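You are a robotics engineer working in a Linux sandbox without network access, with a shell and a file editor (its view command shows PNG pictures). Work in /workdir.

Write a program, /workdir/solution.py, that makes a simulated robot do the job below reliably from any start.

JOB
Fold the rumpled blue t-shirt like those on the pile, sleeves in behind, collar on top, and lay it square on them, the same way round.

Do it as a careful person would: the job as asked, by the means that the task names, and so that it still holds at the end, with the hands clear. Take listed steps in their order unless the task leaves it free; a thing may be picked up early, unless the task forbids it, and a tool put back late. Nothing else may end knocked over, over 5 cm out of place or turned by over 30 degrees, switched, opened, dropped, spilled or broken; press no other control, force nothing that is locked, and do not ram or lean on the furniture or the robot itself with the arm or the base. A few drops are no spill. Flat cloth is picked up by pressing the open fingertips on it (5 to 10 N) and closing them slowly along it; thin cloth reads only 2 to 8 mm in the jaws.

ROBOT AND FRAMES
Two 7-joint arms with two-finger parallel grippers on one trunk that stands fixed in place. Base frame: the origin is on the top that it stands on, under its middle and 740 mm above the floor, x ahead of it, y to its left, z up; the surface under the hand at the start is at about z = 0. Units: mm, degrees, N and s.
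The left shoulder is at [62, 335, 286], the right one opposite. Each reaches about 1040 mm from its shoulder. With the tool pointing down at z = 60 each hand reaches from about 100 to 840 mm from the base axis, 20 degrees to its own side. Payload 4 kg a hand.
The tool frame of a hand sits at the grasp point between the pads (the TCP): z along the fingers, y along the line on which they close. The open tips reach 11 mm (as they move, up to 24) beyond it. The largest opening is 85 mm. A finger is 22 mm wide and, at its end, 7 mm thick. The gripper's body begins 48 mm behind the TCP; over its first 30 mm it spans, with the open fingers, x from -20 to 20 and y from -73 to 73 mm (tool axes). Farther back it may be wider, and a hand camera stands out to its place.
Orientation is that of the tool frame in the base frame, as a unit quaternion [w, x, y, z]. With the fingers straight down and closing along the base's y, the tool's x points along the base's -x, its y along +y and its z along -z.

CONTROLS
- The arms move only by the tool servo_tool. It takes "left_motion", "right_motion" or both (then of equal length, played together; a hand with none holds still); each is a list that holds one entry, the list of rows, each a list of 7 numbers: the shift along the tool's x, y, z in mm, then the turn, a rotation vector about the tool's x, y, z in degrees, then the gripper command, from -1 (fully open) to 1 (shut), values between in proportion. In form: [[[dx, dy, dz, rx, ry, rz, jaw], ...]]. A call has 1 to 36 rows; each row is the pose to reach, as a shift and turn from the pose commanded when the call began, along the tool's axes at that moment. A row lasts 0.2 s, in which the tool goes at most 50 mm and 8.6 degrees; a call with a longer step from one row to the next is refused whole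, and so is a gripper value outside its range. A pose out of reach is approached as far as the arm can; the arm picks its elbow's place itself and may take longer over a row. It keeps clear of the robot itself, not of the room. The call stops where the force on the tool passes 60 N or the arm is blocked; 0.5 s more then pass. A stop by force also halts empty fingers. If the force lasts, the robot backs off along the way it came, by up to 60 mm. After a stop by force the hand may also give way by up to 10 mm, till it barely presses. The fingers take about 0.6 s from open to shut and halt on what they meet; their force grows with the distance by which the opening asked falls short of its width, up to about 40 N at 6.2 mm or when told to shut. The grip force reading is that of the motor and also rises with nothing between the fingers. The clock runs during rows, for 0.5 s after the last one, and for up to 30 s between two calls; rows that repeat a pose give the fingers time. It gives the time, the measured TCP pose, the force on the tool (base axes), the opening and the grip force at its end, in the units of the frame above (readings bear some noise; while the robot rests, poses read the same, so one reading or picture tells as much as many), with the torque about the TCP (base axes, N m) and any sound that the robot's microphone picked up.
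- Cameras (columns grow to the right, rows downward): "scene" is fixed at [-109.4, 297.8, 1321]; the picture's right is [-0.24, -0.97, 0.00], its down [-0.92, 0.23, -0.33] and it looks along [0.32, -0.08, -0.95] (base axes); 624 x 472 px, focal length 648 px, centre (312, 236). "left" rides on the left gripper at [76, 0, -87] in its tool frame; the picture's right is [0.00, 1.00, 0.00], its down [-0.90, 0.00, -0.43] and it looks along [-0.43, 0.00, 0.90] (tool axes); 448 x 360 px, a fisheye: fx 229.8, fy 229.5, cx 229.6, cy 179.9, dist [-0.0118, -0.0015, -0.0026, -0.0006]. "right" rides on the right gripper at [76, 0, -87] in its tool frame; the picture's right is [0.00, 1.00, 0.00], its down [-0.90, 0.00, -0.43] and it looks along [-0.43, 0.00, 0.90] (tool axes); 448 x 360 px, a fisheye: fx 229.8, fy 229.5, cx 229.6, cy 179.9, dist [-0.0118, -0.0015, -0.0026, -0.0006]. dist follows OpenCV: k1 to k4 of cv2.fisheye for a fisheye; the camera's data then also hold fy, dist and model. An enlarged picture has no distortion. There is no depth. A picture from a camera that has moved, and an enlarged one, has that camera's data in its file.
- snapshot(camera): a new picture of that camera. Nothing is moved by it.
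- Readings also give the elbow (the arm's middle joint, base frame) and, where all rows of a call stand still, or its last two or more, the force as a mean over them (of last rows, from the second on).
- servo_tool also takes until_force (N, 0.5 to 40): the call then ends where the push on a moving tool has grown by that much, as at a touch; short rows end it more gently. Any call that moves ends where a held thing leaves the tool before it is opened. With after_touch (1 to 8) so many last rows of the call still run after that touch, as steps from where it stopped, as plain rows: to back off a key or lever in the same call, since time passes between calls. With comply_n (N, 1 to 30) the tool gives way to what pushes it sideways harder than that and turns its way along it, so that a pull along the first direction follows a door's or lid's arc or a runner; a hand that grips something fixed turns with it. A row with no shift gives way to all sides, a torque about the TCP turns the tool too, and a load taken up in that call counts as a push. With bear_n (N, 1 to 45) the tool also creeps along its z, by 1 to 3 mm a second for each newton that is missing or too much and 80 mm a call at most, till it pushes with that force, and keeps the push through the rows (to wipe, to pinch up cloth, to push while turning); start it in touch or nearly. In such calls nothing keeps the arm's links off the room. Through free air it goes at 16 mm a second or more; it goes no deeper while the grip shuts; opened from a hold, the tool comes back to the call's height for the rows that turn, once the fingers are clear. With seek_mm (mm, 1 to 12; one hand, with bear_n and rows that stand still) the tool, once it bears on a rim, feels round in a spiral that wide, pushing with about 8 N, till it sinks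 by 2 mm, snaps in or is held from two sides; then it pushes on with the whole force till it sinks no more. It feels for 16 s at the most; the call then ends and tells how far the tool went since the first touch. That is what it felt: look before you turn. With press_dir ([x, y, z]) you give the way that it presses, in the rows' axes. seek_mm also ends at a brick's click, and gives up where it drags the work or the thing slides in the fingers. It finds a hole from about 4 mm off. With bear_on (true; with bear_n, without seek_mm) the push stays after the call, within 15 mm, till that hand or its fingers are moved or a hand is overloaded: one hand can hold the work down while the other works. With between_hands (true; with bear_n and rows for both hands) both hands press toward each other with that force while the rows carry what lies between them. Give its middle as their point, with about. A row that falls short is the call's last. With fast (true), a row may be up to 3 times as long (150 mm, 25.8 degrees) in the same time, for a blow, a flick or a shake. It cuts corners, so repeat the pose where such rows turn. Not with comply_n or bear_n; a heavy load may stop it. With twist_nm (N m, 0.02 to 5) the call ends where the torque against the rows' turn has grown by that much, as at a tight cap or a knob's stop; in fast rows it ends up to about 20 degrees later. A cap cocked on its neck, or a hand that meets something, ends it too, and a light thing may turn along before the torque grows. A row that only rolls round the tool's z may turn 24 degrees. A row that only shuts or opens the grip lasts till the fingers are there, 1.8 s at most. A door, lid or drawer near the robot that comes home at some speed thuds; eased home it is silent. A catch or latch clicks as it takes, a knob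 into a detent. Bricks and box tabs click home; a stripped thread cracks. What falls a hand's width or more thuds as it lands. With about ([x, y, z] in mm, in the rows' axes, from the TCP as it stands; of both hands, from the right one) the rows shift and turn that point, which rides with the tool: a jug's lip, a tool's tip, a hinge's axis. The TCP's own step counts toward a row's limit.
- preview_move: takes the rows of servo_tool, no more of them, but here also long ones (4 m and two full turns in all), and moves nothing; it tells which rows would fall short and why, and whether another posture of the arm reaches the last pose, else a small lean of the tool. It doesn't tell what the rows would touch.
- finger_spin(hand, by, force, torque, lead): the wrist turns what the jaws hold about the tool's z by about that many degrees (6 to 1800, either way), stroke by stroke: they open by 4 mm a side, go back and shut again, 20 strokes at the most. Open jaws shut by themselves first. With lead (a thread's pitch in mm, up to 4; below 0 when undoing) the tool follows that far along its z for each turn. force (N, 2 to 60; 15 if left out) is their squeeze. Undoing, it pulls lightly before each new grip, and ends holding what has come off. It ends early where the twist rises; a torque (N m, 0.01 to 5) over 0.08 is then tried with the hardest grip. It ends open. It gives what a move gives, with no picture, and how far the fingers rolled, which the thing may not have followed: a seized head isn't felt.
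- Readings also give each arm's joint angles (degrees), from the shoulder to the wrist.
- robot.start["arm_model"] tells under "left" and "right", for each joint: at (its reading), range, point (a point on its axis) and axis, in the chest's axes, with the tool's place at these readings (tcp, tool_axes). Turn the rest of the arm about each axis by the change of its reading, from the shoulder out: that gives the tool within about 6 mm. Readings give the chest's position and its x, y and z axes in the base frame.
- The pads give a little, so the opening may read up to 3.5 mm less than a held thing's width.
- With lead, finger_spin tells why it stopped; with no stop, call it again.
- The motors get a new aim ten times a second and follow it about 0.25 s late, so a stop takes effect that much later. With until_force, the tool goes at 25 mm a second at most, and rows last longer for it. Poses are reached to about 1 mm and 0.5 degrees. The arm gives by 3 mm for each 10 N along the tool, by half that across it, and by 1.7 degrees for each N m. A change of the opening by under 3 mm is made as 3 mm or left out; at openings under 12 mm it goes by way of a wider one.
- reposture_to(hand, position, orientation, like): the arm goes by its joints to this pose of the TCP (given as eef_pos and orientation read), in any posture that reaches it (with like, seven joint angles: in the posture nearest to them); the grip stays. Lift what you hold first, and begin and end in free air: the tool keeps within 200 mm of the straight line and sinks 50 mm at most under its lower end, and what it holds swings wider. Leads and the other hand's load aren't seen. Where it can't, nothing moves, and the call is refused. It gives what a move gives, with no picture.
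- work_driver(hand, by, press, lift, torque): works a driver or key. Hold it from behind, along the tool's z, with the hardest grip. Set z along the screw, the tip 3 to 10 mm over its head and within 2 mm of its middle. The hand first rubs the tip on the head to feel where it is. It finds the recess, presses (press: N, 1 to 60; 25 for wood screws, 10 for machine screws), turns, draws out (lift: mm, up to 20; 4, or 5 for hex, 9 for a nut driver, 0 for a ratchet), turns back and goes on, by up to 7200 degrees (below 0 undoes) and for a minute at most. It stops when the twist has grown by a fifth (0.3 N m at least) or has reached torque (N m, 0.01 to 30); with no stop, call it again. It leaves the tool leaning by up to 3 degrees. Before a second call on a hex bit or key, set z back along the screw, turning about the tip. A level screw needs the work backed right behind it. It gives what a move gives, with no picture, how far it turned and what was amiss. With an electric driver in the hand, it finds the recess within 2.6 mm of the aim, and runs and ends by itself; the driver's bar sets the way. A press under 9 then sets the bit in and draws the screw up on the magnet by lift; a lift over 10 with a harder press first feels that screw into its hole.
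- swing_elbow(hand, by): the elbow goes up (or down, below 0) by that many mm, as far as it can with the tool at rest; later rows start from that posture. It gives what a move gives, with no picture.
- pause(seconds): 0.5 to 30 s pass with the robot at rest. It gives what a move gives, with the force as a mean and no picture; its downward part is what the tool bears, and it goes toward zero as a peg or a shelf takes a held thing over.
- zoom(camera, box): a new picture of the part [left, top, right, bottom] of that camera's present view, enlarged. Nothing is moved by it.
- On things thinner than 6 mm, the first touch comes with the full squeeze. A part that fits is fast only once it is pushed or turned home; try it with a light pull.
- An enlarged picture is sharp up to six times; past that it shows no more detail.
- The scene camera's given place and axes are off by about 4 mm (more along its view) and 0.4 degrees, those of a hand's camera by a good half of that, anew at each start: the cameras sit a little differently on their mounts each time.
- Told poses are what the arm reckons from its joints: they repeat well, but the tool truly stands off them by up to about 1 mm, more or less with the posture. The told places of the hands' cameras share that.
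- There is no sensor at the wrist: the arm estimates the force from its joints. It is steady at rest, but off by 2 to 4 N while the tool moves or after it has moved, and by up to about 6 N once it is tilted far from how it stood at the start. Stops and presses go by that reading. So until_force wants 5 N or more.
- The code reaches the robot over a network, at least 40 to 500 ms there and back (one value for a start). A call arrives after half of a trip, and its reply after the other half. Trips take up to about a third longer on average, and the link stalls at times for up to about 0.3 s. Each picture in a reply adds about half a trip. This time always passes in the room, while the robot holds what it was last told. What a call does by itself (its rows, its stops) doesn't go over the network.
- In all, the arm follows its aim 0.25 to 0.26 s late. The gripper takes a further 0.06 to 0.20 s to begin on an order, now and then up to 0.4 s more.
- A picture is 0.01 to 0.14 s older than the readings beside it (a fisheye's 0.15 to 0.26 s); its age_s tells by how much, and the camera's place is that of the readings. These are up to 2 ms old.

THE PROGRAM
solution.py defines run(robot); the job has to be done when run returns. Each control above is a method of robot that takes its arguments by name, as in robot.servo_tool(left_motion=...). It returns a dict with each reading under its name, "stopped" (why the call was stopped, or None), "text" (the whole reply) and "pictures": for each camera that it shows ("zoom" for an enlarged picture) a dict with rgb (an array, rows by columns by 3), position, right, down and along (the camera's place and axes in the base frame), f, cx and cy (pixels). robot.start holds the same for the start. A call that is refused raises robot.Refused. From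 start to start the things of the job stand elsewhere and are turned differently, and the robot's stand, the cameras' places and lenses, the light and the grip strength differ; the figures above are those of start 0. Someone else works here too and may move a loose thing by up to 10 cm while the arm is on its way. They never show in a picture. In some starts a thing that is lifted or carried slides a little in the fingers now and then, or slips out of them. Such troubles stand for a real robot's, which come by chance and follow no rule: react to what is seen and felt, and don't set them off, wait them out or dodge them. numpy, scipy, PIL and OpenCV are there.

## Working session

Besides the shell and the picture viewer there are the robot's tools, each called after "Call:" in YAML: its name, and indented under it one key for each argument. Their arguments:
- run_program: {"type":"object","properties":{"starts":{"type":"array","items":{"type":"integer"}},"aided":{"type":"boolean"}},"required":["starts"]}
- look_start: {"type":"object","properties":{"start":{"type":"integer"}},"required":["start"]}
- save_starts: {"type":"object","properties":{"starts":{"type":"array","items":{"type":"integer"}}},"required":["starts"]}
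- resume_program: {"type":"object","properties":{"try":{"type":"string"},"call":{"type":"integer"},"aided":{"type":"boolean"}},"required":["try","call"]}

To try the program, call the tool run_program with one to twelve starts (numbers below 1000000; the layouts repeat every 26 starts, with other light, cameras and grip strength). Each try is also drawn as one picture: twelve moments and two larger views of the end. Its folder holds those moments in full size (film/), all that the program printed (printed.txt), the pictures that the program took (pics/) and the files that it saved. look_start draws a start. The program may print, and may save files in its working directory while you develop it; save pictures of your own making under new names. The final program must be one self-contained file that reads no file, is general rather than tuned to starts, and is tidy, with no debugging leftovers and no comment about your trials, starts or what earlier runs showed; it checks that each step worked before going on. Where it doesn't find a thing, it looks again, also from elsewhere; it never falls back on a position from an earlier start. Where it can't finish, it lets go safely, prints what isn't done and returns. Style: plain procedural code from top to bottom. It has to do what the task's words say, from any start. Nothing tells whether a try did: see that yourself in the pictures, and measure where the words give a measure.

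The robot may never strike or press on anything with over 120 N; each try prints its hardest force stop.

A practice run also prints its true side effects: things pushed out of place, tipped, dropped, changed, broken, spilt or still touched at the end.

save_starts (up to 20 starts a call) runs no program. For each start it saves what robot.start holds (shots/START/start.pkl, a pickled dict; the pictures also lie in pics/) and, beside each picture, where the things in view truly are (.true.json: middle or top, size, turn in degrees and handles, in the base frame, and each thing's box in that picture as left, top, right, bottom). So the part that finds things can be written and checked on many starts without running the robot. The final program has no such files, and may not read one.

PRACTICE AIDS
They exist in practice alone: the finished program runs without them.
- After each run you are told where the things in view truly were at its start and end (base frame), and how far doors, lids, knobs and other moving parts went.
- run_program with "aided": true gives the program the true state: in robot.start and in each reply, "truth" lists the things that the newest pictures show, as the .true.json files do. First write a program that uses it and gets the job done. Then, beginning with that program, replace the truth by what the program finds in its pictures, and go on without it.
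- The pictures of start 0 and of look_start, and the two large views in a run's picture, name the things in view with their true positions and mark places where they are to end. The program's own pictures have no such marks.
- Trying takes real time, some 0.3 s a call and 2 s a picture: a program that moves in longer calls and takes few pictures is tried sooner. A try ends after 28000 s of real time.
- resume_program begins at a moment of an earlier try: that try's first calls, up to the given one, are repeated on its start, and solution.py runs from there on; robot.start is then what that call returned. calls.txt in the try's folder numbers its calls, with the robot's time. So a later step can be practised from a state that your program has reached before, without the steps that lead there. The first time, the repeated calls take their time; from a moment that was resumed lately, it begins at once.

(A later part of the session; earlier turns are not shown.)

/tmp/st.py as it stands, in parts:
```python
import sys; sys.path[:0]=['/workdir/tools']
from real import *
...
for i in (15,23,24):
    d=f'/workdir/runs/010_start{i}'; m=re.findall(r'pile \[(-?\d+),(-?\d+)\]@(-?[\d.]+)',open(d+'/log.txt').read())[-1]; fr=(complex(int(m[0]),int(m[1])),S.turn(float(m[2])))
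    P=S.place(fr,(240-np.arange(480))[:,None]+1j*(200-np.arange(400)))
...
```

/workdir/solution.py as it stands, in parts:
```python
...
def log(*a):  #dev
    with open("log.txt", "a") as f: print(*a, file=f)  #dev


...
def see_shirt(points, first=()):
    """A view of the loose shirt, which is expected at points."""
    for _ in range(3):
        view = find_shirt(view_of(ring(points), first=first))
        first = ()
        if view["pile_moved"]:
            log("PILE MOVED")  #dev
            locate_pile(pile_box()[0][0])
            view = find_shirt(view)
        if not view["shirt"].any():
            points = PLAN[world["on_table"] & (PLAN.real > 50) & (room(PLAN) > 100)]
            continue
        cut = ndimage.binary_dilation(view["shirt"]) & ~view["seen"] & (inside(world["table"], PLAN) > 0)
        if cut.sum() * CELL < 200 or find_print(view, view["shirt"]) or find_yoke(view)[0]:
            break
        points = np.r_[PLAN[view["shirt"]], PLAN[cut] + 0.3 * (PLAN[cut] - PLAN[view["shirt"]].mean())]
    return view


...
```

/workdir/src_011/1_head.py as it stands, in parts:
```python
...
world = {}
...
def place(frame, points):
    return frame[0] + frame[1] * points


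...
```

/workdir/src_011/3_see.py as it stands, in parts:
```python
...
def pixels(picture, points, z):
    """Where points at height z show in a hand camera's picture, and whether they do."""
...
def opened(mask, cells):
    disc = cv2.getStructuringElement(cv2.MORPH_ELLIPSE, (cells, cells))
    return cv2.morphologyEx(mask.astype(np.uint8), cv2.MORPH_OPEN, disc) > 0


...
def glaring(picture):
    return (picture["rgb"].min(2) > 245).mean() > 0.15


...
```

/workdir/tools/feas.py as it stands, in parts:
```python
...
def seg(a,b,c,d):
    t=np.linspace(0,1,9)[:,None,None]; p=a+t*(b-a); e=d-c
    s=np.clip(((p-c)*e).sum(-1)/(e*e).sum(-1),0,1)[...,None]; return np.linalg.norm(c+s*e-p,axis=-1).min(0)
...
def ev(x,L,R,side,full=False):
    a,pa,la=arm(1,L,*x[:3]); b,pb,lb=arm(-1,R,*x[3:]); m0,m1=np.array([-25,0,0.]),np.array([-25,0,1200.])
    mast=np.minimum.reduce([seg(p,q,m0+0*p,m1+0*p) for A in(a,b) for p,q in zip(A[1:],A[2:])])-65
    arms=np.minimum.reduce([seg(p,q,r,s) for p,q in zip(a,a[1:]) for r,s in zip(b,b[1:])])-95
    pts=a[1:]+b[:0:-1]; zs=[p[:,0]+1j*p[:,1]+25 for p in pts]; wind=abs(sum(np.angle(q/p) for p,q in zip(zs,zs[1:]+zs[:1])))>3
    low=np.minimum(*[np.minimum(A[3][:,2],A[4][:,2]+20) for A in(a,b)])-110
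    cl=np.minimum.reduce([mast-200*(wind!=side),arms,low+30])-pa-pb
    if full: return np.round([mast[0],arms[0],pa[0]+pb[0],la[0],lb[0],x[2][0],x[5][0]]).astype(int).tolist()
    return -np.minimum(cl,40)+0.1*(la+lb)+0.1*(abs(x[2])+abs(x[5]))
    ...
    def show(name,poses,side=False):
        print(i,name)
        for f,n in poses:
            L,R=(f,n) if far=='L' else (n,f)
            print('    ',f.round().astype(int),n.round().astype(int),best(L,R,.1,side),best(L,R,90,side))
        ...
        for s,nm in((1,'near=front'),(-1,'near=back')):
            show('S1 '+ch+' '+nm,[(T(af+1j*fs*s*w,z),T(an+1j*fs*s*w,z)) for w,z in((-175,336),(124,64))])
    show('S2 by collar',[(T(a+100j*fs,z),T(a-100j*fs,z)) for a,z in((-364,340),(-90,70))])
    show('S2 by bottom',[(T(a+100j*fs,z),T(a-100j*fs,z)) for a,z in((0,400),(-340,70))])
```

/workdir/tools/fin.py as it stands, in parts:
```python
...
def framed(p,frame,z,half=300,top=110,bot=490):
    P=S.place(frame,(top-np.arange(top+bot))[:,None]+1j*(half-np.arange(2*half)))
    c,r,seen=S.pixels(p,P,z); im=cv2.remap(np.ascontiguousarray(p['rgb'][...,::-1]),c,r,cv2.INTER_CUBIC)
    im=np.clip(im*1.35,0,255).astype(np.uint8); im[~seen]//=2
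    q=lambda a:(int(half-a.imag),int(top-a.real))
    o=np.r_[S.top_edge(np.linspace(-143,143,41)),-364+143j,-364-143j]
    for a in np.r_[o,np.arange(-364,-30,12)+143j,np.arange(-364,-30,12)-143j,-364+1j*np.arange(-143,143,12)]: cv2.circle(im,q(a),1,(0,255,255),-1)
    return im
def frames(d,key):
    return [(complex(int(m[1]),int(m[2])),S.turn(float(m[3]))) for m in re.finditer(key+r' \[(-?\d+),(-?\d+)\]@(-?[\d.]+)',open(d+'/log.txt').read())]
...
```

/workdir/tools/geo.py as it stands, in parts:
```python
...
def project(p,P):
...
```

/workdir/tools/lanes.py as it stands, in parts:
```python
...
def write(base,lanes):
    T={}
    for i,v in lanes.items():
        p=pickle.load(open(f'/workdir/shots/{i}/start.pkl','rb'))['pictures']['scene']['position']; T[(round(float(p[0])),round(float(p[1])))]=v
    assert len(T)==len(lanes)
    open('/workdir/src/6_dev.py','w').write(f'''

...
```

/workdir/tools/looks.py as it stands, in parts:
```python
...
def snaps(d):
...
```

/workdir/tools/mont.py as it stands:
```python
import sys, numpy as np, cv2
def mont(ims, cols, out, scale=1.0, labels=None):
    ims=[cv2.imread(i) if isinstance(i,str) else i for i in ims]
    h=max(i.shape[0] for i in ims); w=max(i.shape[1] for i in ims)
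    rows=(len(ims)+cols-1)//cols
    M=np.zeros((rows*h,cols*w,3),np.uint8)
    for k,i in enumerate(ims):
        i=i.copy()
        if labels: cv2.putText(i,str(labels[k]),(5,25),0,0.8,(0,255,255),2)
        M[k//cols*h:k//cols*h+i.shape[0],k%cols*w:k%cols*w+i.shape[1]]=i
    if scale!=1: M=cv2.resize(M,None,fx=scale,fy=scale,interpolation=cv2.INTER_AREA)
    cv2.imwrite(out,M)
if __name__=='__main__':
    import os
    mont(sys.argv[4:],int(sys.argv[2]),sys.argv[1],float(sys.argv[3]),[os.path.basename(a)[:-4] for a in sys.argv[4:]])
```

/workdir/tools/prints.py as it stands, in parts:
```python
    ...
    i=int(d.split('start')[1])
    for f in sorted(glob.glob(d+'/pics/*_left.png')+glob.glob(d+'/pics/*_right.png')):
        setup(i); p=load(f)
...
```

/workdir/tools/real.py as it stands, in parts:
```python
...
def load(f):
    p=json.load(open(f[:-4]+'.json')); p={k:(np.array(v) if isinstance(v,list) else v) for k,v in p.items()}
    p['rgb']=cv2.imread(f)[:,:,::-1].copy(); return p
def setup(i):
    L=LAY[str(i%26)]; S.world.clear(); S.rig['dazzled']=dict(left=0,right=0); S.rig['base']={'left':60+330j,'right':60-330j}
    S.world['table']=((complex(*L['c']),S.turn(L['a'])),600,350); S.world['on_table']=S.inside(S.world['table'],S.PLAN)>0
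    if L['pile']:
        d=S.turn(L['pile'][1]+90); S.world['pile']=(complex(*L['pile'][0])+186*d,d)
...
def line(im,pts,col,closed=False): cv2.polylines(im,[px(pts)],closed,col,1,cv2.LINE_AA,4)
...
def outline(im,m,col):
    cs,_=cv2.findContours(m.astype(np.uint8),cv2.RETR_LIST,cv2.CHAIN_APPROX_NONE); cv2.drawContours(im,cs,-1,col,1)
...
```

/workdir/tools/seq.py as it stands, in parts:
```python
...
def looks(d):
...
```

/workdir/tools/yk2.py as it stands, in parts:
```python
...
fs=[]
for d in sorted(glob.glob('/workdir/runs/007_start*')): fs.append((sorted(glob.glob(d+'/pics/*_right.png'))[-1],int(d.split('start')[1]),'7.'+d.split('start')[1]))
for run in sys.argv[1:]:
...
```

View /workdir/view/a.png

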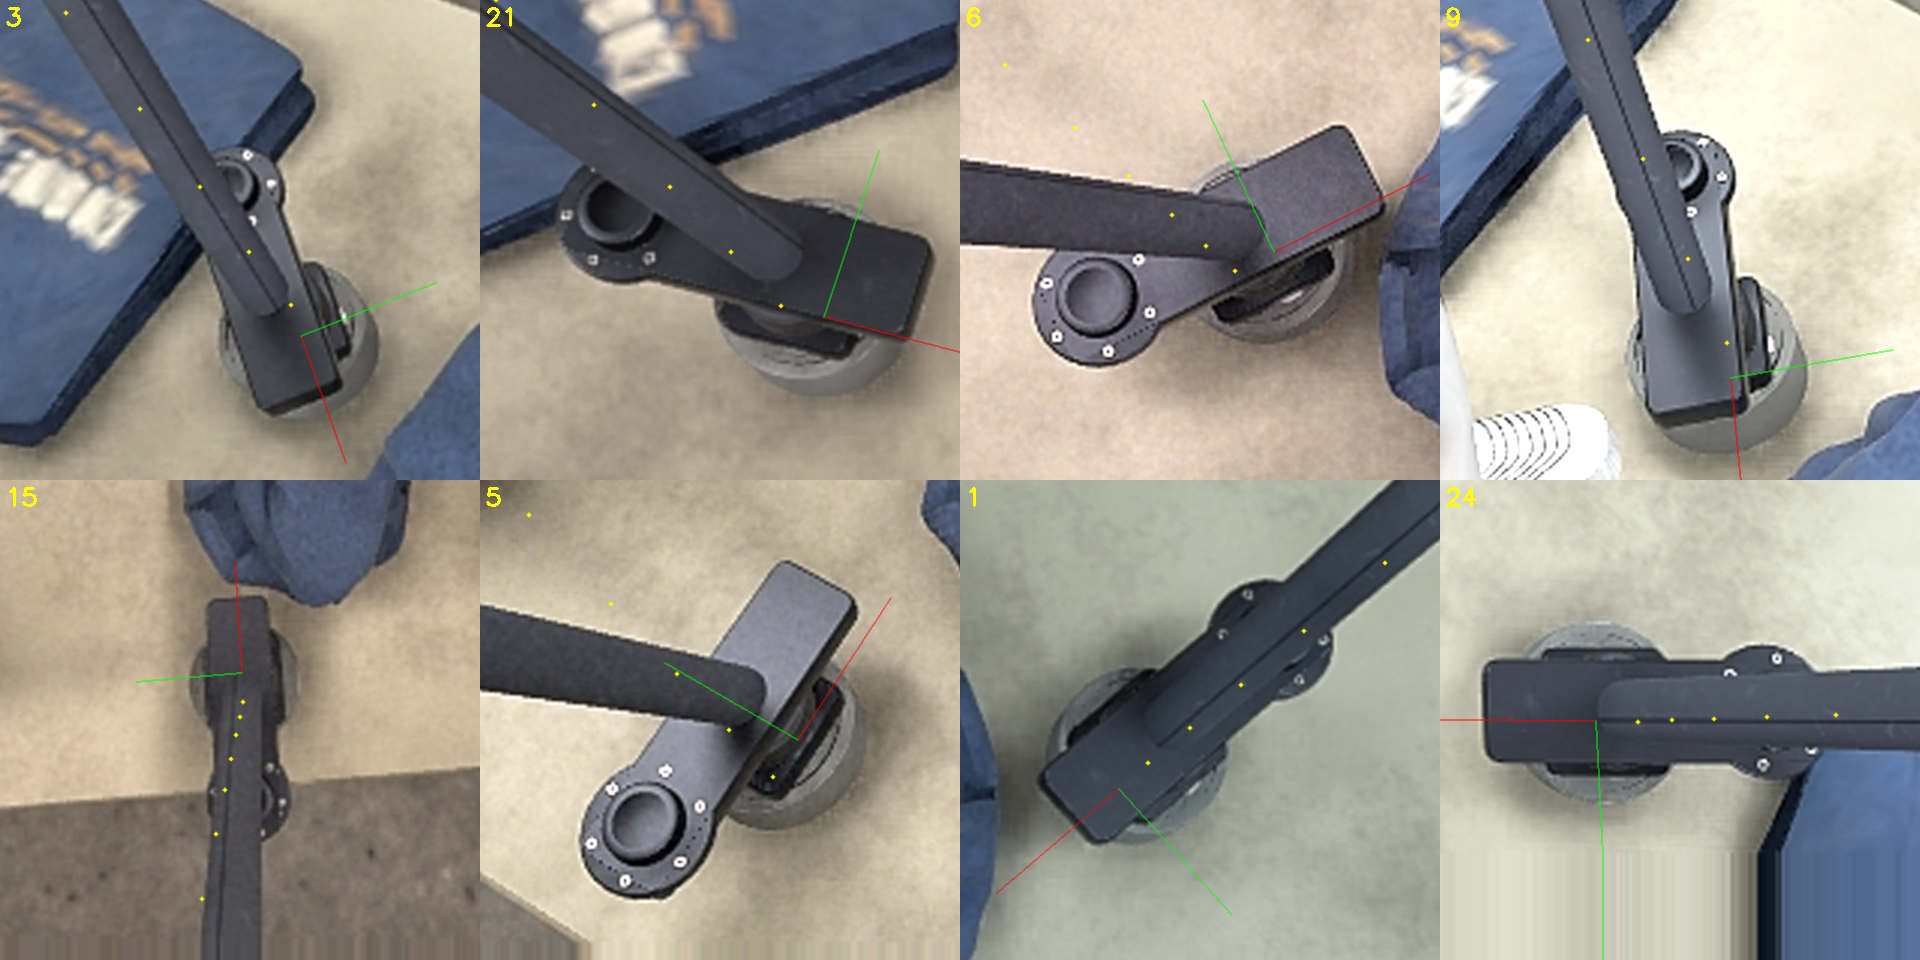

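```bash
cd /workdir && python3 - <<'E'
import json,sys,cv2,numpy as np,pickle
sys.path.insert(0,'tools')
from geo import project
from mont import mont
# centre-line points read off the crops above (crop px)
obs={3:[(262,300),(65,0)],21:[(768,255),(480,28)],6:[(1255,237),(960,207)],9:[(1683,300),(1598,0)],15:[(245,720),(228,960)],5:[(755,695),(480,651)],1:[(1170,715),(1440,490)],24:[(1605,708),(1920,708)]}
A=[];b=[]
for k,(i,o) in enumerate(obs.items()):
    p=pickle.load(open(f'shots/{i}/start.pkl','rb'))['pictures']['scene']; c=project(p,np.array([[-25,0,120.]]))[0]
    R=[]
    for u,v in o:
        uv=c+(np.array([u-480*(k%4),v-480*(k//4)])-239.5)/3
        R.append(np.array(p['along'])+(uv[0]-p['cx'])/p['f']*np.array(p['right'])+(uv[1]-p['cy'])/p['f']*np.array(p['down']))
    n=np.cross(*R); n/=np.linalg.norm(n); A.append(n); b.append(n@p['position'])
A=np.array(A);b=np.array(b)
for z in (130,300,500,700):
    x,res,*_=np.linalg.lstsq(A[:,:2],b-A[:,2]*z,rcond=None); print(z,x.round(),np.round(A[:,:2]@x-b+A[:,2]*z))
ims=[]
for i in range(26):
    p=pickle.load(open(f'shots/{i}/start.pkl','rb'))['pictures']['scene']
    zz=[z for z in range(100,1000,25) if (lambda q:0<q[0]<624 and 0<q[1]<472)(project(p,np.array([[-z*.12,0,z]]))[0])]
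    print(i,max(zz,default=0),end='; ')
E
ls runs/012_start3 runs/012_start3/pics runs/012_start3/film
```

```text
130 [-8. -6.] [-1. -7.  2. -2.  1.  1.  6. -0.]
300 [-53.  -3.] [ 5. -9.  3. -8.  1.  2.  7.  1.]
500 [-106.    1.] [ 11. -12.   5. -14.  -0.   3.   7.   3.]
700 [-159.    5.] [ 18. -15.   7. -21.  -1.   3.   7.   5.]
0 725; 1 550; 2 0; 3 575; 4 0; 5 525; 6 650; 7 800; 8 675; 9 475; 10 0; 11 650; 12 550; 13 575; 14 525; 15 500; 16 700; 17 0; 18 675; 19 500; 20 625; 21 450; 22 0; 23 625; 24 600; 25 575; runs/012_start3:
calls.txt
film
film.png
log.txt
pics
printed.txt
solution.py

runs/012_start3/film:
00_0s.png
01_0s.png
02_8s.png
03_8s.png
04_15s.png
05_15s.png
06_22s.png
07_22s.png
08_28s.png
09_28s.png
10_29s.png
11_29s.png

runs/012_start3/pics:
000_left.json
000_left.png
000_right.json
000_right.png
000_scene.json
000_scene.png
006_left.json
006_left.png
007_right.json
007_right.png
009_left.json
009_left.png
010_right.json
010_right.png
013_left.json
013_left.png
014_right.json
014_right.png
016_left.json
016_left.png
017_right.json
017_right.png
020_right.json
020_right.png
```

View /workdir/runs/012_start3/film.png

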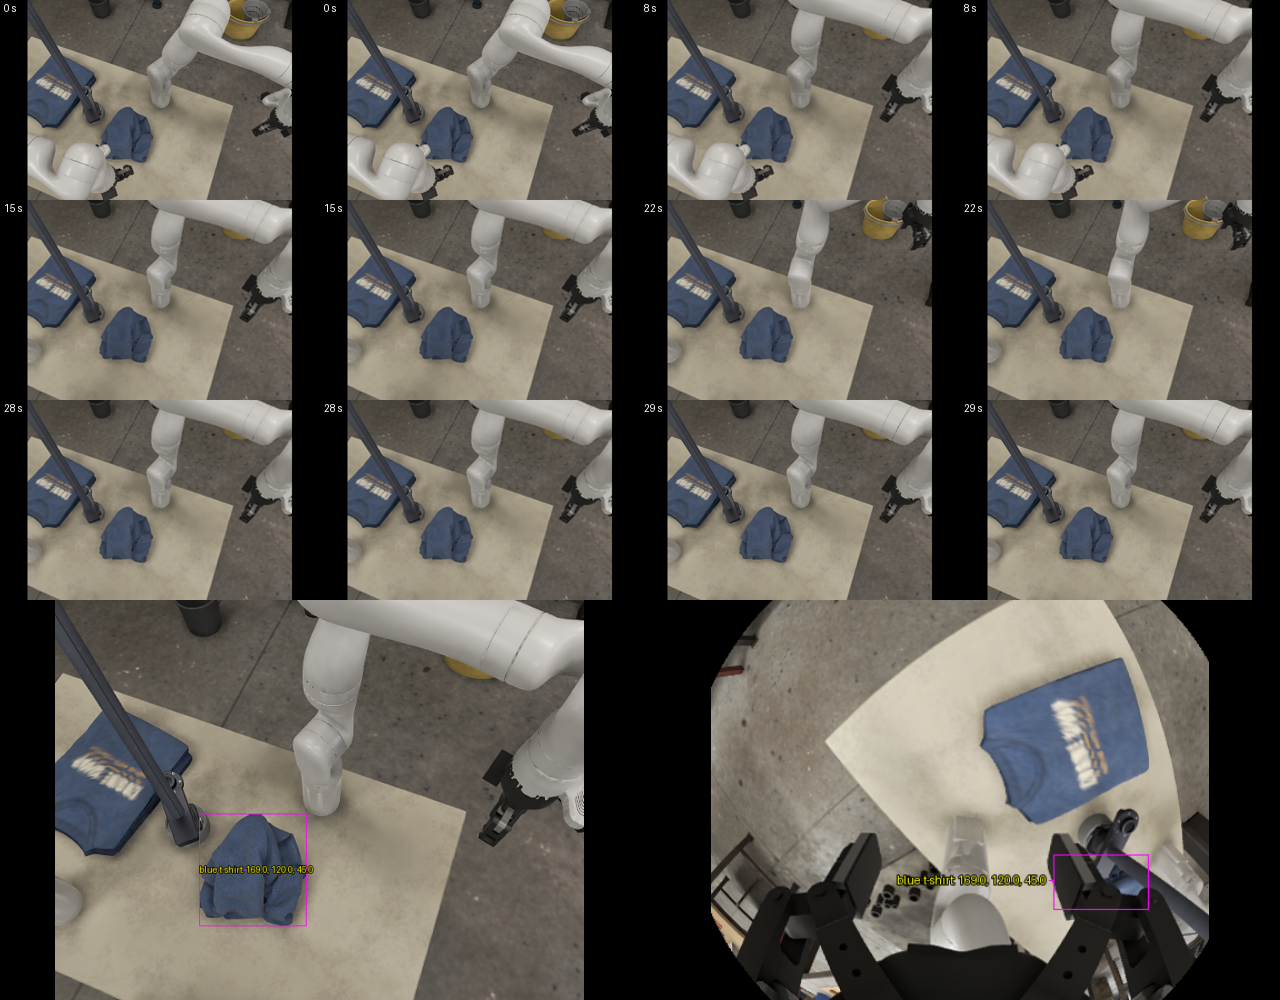

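```bash
cd /workdir && python3 - <<'E'
import re
s=open('tools/feas.py').read()
s=s.replace("np.array([-25,0,0.]),np.array([-25,0,1200.])","np.array([25,0,0.]),np.array([-290,0,1200.])")
s=s.replace("zs=[p[:,0]+1j*p[:,1]+25 for p in pts]","zs=[p[:,0]+1j*p[:,1]-25+.263*p[:,2] for p in pts]")
s=s.replace("mast=np.minimum.reduce([seg(p,q,m0+0*p,m1+0*p) for A in(a,b) for p,q in zip(A[1:],A[2:])])-65","mast=np.minimum.reduce([seg(p,q,m0+0*p,m1+0*p) for A in(a,b) for p,q in zip(A[1:],A[2:])]+[seg(A[3],A[4],m0*0+[45,0,110]+0*A[0],m0*0+[-95,0,110]+0*A[0])-10 for A in(a,b)])-62")
s=s.replace("cl=np.minimum.reduce([mast-200*(wind!=side),arms,low+30])-pa-pb","cl=np.minimum(np.minimum.reduce([mast-400*(wind!=side),arms,low+30]),40)-pa-pb")
s=s.replace("for w,z in((-175,336),(124,64))","for w,z in((0,500),(-175,336),(124,64))")
s=s[:s.index("    show('S2 by collar")]
s=s.replace("            show('S1","            if (ch[-1]=='r')==(i not in('21','24')): show('S1")
open('tools/feas.py','w').write(s)
E
python3 tools/feas.py 0 9 3 14 21 24 5 15 23 | tr -d ','
```

```text
0 S1 farhand@collar near=front
     [-164 -287  500] [-320  -95  500] [41 41 0 46 13 0 0] [40 40 0 47 11 0 -1]
     [-300 -397  336] [-456 -205  336] [41 40 0 56 29 0 0] [40 40 0 51 15 -16 0]
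     [ -68 -209   64] [-223  -17   64] [40 40 0 14 2 0 0] [41 44 0 15 3 0 0]
0 S1 farhand@collar near=back
     [-164 -287  500] [-320  -95  500] [41 41 0 46 13 0 0] [40 40 0 47 11 0 -1]
     [ -28 -176  336] [-184   15  336] [43 41 0 14 17 0 0] [41 41 0 13 16 0 0]
     [-261 -365   64] [-416 -173   64] [41 44 0 54 1 0 0] [44 43 0 47 0 -7 0]
9 S1 farhand@collar near=front
     [-206 -273  500] [-396 -114  500] [40 40 0 45 18 0 0] [43 40 0 41 22 0 0]
     [-319 -407  336] [-508 -248  336] [40 40 0 71 34 0 0] [40 41 0 59 18 -14 -1]
     [-127 -178   64] [-316  -19   64] [42 40 0 20 0 0 0] [47 46 0 22 0 0 -2]
9 S1 farhand@collar near=back
     [-206 -273  500] [-396 -114  500] [40 40 0 45 18 0 0] [43 40 0 41 22 0 0]
     [ -94 -139  336] [-283   20  336] [43 40 0 17 6 0 0] [41 41 0 17 5 0 -1]
     [-286 -368   64] [-475 -209   64] [37 38 0 61 1 0 0] [40 41 0 47 3 -9 0]
3 S1 farhand@collar near=front
     [-154 -224  500] [-302  -27  500] [40 40 0 39 16 0 0] [52 42 0 41 14 0 -1]
     [-293 -330  336] [-442 -133  336] [40 40 0 59 15 0 0] [41 41 0 53 16 -5 -1]
     [ -55 -150   64] [-203   47   64] [41 41 0 7 12 0 0] [40 41 0 7 12 0 0]
3 S1 farhand@collar near=back
     [-154 -224  500] [-302  -27  500] [40 40 0 39 16 0 0] [52 42 0 41 14 0 -1]
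     [ -14 -119  336] [-163   78  336] [40 40 0 5 26 0 0] [46 42 0 6 28 0 1]
     [-253 -299   64] [-401 -102   64] [41 43 0 48 1 0 0] [43 40 0 47 0 -2 0]
14 S1 farhand@collar near=front
     [-142 -224  500] [-344  -82  500] [41 40 0 29 18 0 0] [51 41 0 29 18 0 -1]
     [-242 -367  336] [-444 -226  336] [41 41 0 45 18 0 0] [41 42 0 44 16 -3 -2]
     [ -71 -122   64] [-273   19   64] [41 40 0 10 1 0 0] [44 44 0 10 1 -1 -2]
14 S1 farhand@collar near=back
     [-142 -224  500] [-344  -82  500] [41 40 0 29 18 0 0] [51 41 0 29 18 0 -1]
     [-41 -81 336] [-244   61  336] [40 40 0 13 16 0 0] [41 41 0 15 15 1 0]
     [-213 -325   64] [-415 -184   64] [40 42 0 42 1 0 0] [42 42 0 42 1 0 -1]
21 S1 farhand@bottom near=front
     [-65 263 500] [-257  107  500] [82 40 0 11 35 0 0] [54 42 0 10 36 0 -1]
     [-175  399  336] [-367  243  336] [40 40 0 8 40 0 0] [40 42 0 8 39 1 0]
     [ 13 166  64] [-179   11   64] [40 40 0 23 4 0 0] [40 42 0 23 5 -1 0]
21 S1 farhand@bottom near=back
     [-65 263 500] [-257  107  500] [82 40 0 11 35 0 0] [54 42 0 10 36 0 -1]
     [ 45 127 336] [-146  -29  336] [40 42 0 30 0 0 0] [40 53 0 31 2 0 0]
     [-143  359   64] [-335  204   64] [42 41 0 0 37 0 0] [40 45 0 1 37 -1 1]
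24 S1 farhand@bottom near=front
     [-119  330  500] [-239  114  500] [44 41 0 5 51 0 0] [46 41 0 5 51 0 0]
     [-272  415  336] [-392  199  336] [40 40 0 20 50 0 0] [40 41 0 9 51 0 10]
     [-11 270  64] [-131   54   64] [34 34 0 36 59 0 0] [40 40 0 47 36 1 42]
24 S1 farhand@bottom near=back
     [-119  330  500] [-239  114  500] [44 41 0 5 51 0 0] [46 41 0 5 51 0 0]
     [ 34 245 336] [-86  29 336] [40 40 0 78 45 0 0] [40 40 0 78 9 27 0]
     [-228  390   64] [-348  174   64] [43 40 0 0 51 0 0] [41 40 0 1 46 0 4]
5 S1 farhand@collar near=front
     [ 243 -619  500] [  -4 -619  500] [157 48 0 71 4 0 0] [158 46 0 71 4 0 0]
     [ 243 -794  336] [  -4 -794  336] [119 40 80 90 1 0 0] [120 40 80 90 1 -3 1]
     [ 243 -495   64] [  -4 -495   64] [134 70 0 22 10 0 0] [135 71 0 22 9 0 0]
5 S1 farhand@collar near=back
     [ 243 -619  500] [  -4 -619  500] [157 48 0 71 4 0 0] [158 46 0 71 4 0 0]
     [ 243 -444  336] [  -4 -444  336] [198 43 0 34 1 0 0] [190 41 0 32 3 0 1]
     [ 243 -743   64] [  -4 -743   64] [100 27 53 71 1 0 0] [102 28 55 70 1 0 -1]
15 S1 farhand@collar near=front
     [ 336 -603  500] [  89 -616  500] [176 96 0 72 4 0 0] [170 78 0 73 4 0 0]
     [ 345 -778  336] [  98 -791  336] [134 72 83 92 1 0 0] [136 75 84 91 3 0 -1]
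     [ 329 -480   64] [  83 -493   64] [155 114 0 23 12 0 0] [164 127 0 25 12 0 0]
15 S1 farhand@collar near=back
     [ 336 -603  500] [  89 -616  500] [176 96 0 72 4 0 0] [170 78 0 73 4 0 0]
     [ 327 -429  336] [  80 -442  336] [153 91 0 29 1 0 0] [153 114 0 29 1 1 1]
     [ 342 -727   64] [  96 -740   64] [125 77 61 69 1 0 0] [123 75 60 70 2 0 -2]
23 S1 farhand@collar near=front
     [ 186 -594  500] [ -59 -564  500] [167 41 0 66 4 0 0] [168 42 0 66 5 0 0]
     [ 165 -767  336] [ -80 -737  336] [116 40 52 88 18 0 0] [117 40 52 88 17 -3 3]
     [ 201 -471   64] [ -44 -440   64] [124 54 0 16 15 0 0] [121 48 0 16 15 0 -1]
23 S1 farhand@collar near=back
     [ 186 -594  500] [ -59 -564  500] [167 41 0 66 4 0 0] [168 42 0 66 5 0 0]
     [ 208 -420  336] [ -37 -390  336] [205 42 0 38 4 0 0] [100 45 0 23 19 0 1]
     [ 171 -717   64] [ -74 -687   64] [98 26 24 72 0 0 0] [98 25 24 72 0 0 0]
```

```bash
cd /workdir && cp exp/sol_011.py solution.py && cat > /tmp/dbl.py <<'E'
import sys; sys.path[:0]=['/workdir/tools']
from fin import *
ims=[];lab=[]
for i in (1,13,16,2,10,17):
    d=f'/workdir/runs/011_start{i}'; L=open(d+'/log.txt').read()
    ex=frames(d,'expected (?:doubled|opened)')[-1]; n=[x for x in looks(d) if x[1] in('side','Traceback')][-1]
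    fs=sorted(glob.glob(d+'/pics/*_left.png')+glob.glob(d+'/pics/*_right.png')); k=fs.index(n[0])
    f=n[0] if i in(1,13,16) else fs[k-1]
    ims.append(framed(load(f),ex,8,380,110,460)); lab.append(i)
    print(i,[l for l in L.split('\n') if l.startswith(('length','waist','taut','expected'))])
mont(ims,3,'/workdir/view/a.png',0.85,lab)
E
python3 /tmp/dbl.py; cat /tmp/st.py
```

```text
1 ['taut 778 from 661, grips 2', 'taut 449 from 398, grips 401', "expected flat [138,-162]@-148.5 None ('[7,8]', np.float64(7.7))", 'waist [246,183] cost 0', 'length fold [136,-173]@-140.8 400 [[587,-92],[345,204]] [[0,223],[0,-159]] to [284,-156]@-119.5 cost 50', 'taut 418 from 383, grips 382', "expected opened [284,-156]@-119.5 None ('[22,27]', np.float64(1.3))"]
13 ['taut 804 from 674, grips 2', 'taut 482 from 436, grips 437', "expected flat [212,-198]@-137.0 None ('[-9,1]', np.float64(-1.1))", 'waist [235,213] cost 0', 'length fold [219,-193]@-138.1 349 [[620,-117],[351,182]] [[0,212],[0,-190]] to [276,134]@122.5 cost 229', 'taut 437 from 402, grips 402', "expected doubled [276,134]@122.5 ('[20,3]', np.float64(-3.7)) None"]
16 ['taut 785 from 662, grips 2', 'taut 490 from 446, grips 439', "expected flat [178,-186]@-142.0 None ('[-14,-20]', np.float64(0.2))", 'waist [241,210] cost 0', 'length fold [176,-162]@-141.8 349 [[585,-117],[335,201]] [[0,218],[0,-187]] to [294,104]@121.5 cost 166', 'taut 405 from 405, grips 405', "expected doubled [294,104]@121.5 ('[32,0]', np.float64(0.4)) None"]
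2 ['taut 818 from 670, grips 2', 'taut 485 from 430, grips 438', "expected flat [80,-344]@173.0 None ('[0,-16]', np.float64(-0.9))", 'waist [242,206] cost 0', 'length fold [82,-328]@172.1 349 [[398,-593],[452,-194]] [[0,219],[0,-183]] to [324,-30]@115.0 cost 515', 'taut 441 from 409, grips 402', "expected doubled [324,-30]@115.0 None ('[16,10]', np.float64(-0.2))", 'lengths 358 skew -0.8 [241,238]', 'taut 246 from 236, grips 239']
10 ['taut 753 from 638, grips 2', 'taut 408 from 366, grips 359', "expected flat [106,-304]@179.0 None ('[6,13]', np.float64(1.6))", 'waist [236,222] cost 0', 'length fold [100,-317]@-179.4 349 [[451,-526],[446,-114]] [[0,213],[0,-199]] to [320,-26]@115.0 cost 343', 'taut 448 from 413, grips 412', "expected doubled [320,-26]@115.0 None ('[5,-8]', np.float64(-1.8))", 'lengths 352 skew 0.6 [245,242]', 'taut 248 from 248, grips 253']
17 ['taut 833 from 682, grips 2', 'taut 491 from 433, grips 439', "expected flat [80,-344]@173.0 ('[-8,1]', np.float64(-4.4)) ('[-9,2]', np.float64(-0.3))", 'waist [231,230] cost 0', 'length fold [88,-347]@170.6 349 [[399,-608],[466,-199]] [[0,208],[0,-207]] to [320,-20]@115.0 cost 390', 'taut 453 from 418, grips 415', "expected doubled [320,-20]@115.0 ('[15,20]', np.float64(0.8)) ('[11,12]', np.float64(2.4))", 'lengths 364 skew -1.4 [231,246]', 'taut 254 from 247, grips 246']
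import sys; sys.path[:0]=['/workdir/tools']
from real import *
import re,time
def pin(p,P,z):
    o=np.stack([P.real,P.imag,np.full(P.shape,z)],-1)-p['position']; d=o@p['along']
    return (p['cx']+p['f']*(o@p['right'])/d).astype(np.float32),(p['cy']+p['f']*(o@p['down'])/d).astype(np.float32)
ims=[]
for i in (15,23,24):
    d=f'/workdir/runs/010_start{i}'; m=re.findall(r'pile \[(-?\d+),(-?\d+)\]@(-?[\d.]+)',open(d+'/log.txt').read())[-1]; fr=(complex(int(m[0]),int(m[1])),S.turn(float(m[2])))
    P=S.place(fr,(240-np.arange(480))[:,None]+1j*(200-np.arange(400)))
    zs=[load(f) for f in sorted(glob.glob(d+'/pics/*zoom.png'))]; print(zs[0]['rgb'].shape)
    h='left' if i==24 else 'right'; fs=[load(f) for f in sorted(glob.glob(d+f'/pics/*{h}.png'))[-3:]]
    for ps,proj in((zs,pin),(fs,lambda p,P,z:S.pixels(p,P,z)[:2])):
        G=[np.log(p['rgb'].astype(np.float32).mean(2)+8) for p in ps]; G=[cv2.GaussianBlur(g,(0,0),0.7)-cv2.GaussianBlur(g,(0,0),4) for g in G]; G=[g/np.sqrt(cv2.GaussianBlur(g*g,(0,0),5)+1e-5) for g in G]
        Z=np.arange(-10,100,2.); C=[]
        for z in Z:
            W=np.array([cv2.remap(g,*proj(p,P,z),cv2.INTER_LINEAR) for g,p in zip(G,ps)]); C.append(cv2.GaussianBlur(W.var(0),(0,0),6)/cv2.GaussianBlur((W*W).mean(0)+1e-3,(0,0),6))
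        H=Z[np.argmin(C,0)]; print(i,np.percentile(H[130:400,90:310],[5,25,50,75,95]))
        ims+=[cv2.remap(ps[0]['rgb'][...,::-1].copy(),*proj(ps[0],P,39),cv2.INTER_CUBIC),cv2.applyColorMap(np.uint8((H+10)*2.3),cv2.COLORMAP_JET)]
mont(ims,4,'/workdir/view/a.png',1)
```

View /workdir/view/a.png

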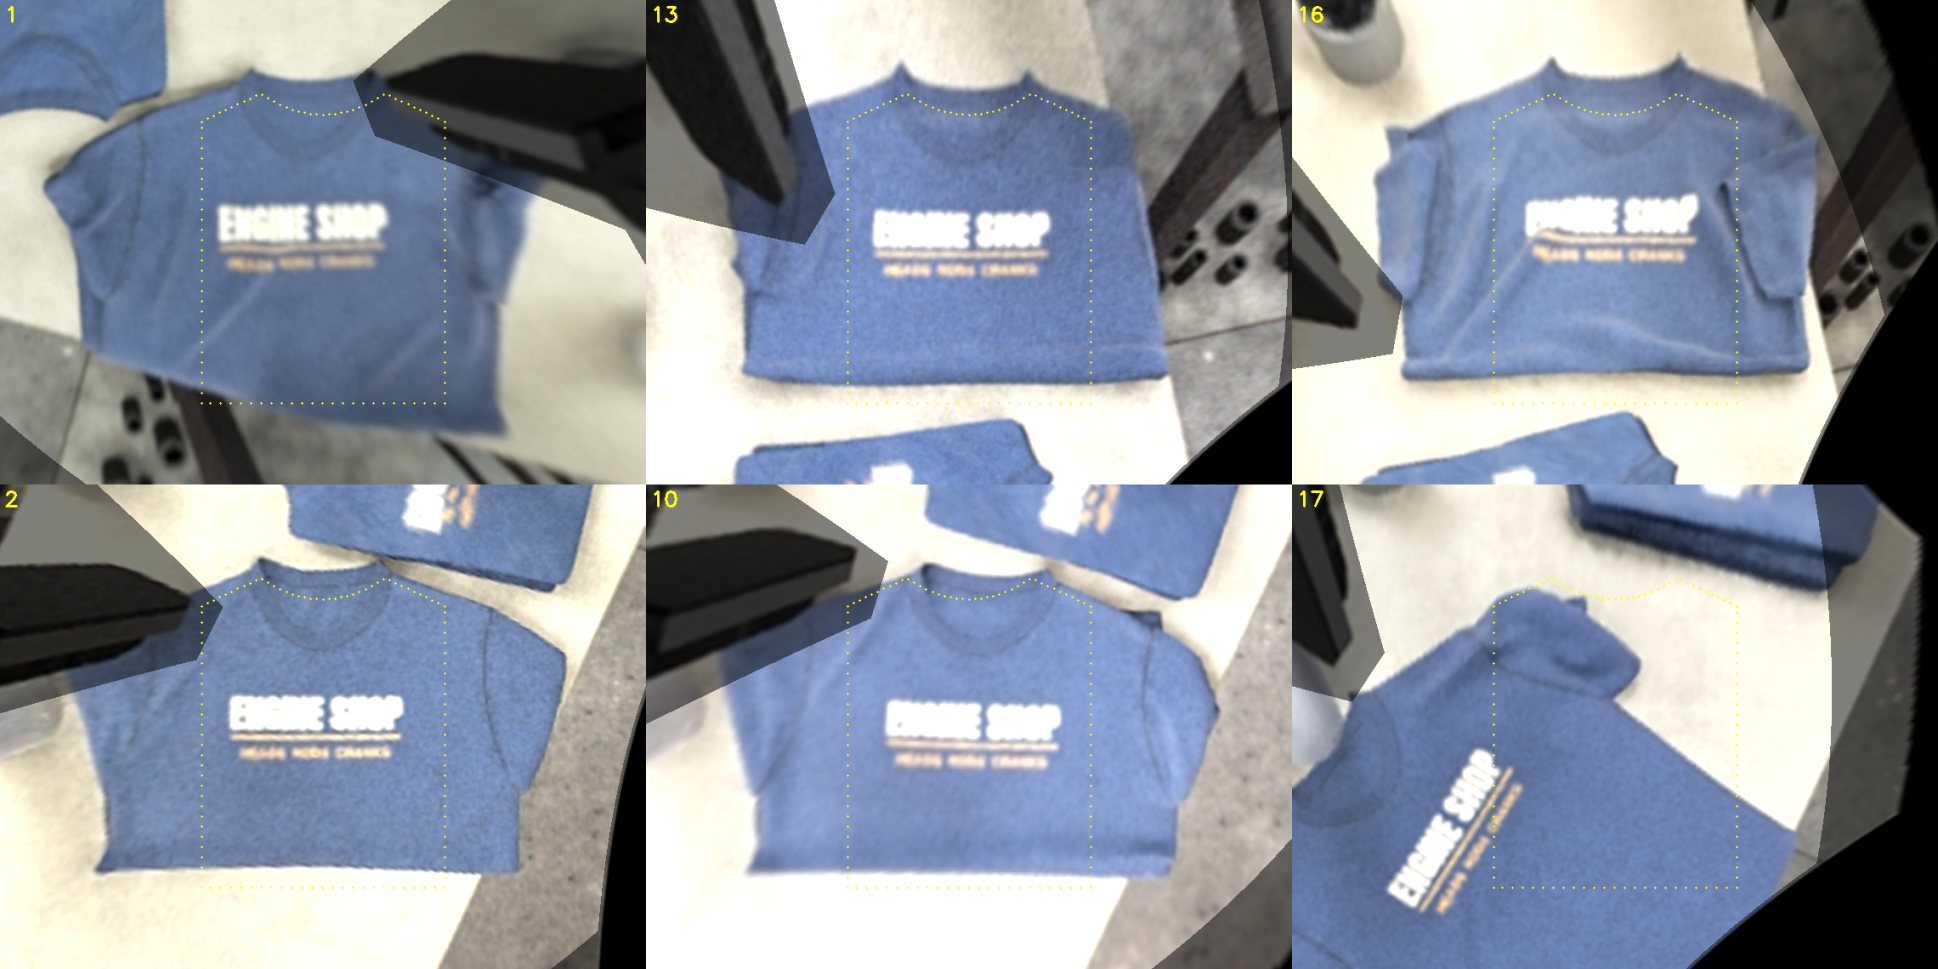

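```bash
cd /workdir && grep -ho " o[0-9.]* " runs/011_*/log.txt | tr -d 'o ' | awk '$1<34{print int($1/2)*2}' | sort -n | uniq -c | tr '\n' ';'; cat > /tmp/bn.py <<'E'
import sys; sys.path[:0]=['/workdir/tools']
from looks import *
ims=[];lab=[]
for r,i in [('011',i) for i in (1,6,20,18,16,2)]+[('010',i) for i in (0,9,5,15,23,24)]:
    setup(i); fs=[s[0] for s in snaps(f'/workdir/runs/{r}_start{i}') if s[1]!='scene'][:6+3*(i==18)]
    acc=np.zeros((640,640,3)); n=np.zeros((640,640,1)); tan=np.zeros((640,640)); 
    for f in fs:
        p=load(f)
        if S.glaring(p): continue
        c,rr,seen=S.pixels(p,S.PLAN,0); rgb=cv2.remap(p['rgb'],c,rr,1); col=rgb[seen&S.world['on_table']]
        if len(col)<500: col=rgb[seen]
        sp=cv2.threshold(col[:,0].copy(),0,255,cv2.THRESH_OTSU)[0]; ref=np.median(col[col[:,0]>sp],axis=0)
        c,rr,seen=S.pixels(p,S.PLAN,160); rgb=cv2.remap(p['rgb'],c,rr,1)/ref
        acc+=rgb*seen[...,None]; n+=seen[...,None]; tan+=seen*((rgb[...,0]>1.2*rgb[...,2])&(rgb[...,0]>0.55))
    im=np.ascontiguousarray(np.clip(acc/np.maximum(n,1)*190,0,255).astype(np.uint8)[...,::-1])
    outline(im,S.opened(tan>0.5*n[...,0],5),(0,0,255)); line(im,S.place(S.world['table'][0],np.array([600+350j,600-350j,-600-350j,-600+350j])),(0,255,0),True)
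    ims.append(im[::-1,::-1].copy()); lab.append(i)
mont(ims,4,'/workdir/view/a.png',0.75,lab)
E
python3 /tmp/bn.py
```

```text
      1 0;    153 2;    131 4;     61 6;     18 8;      2 30;
```

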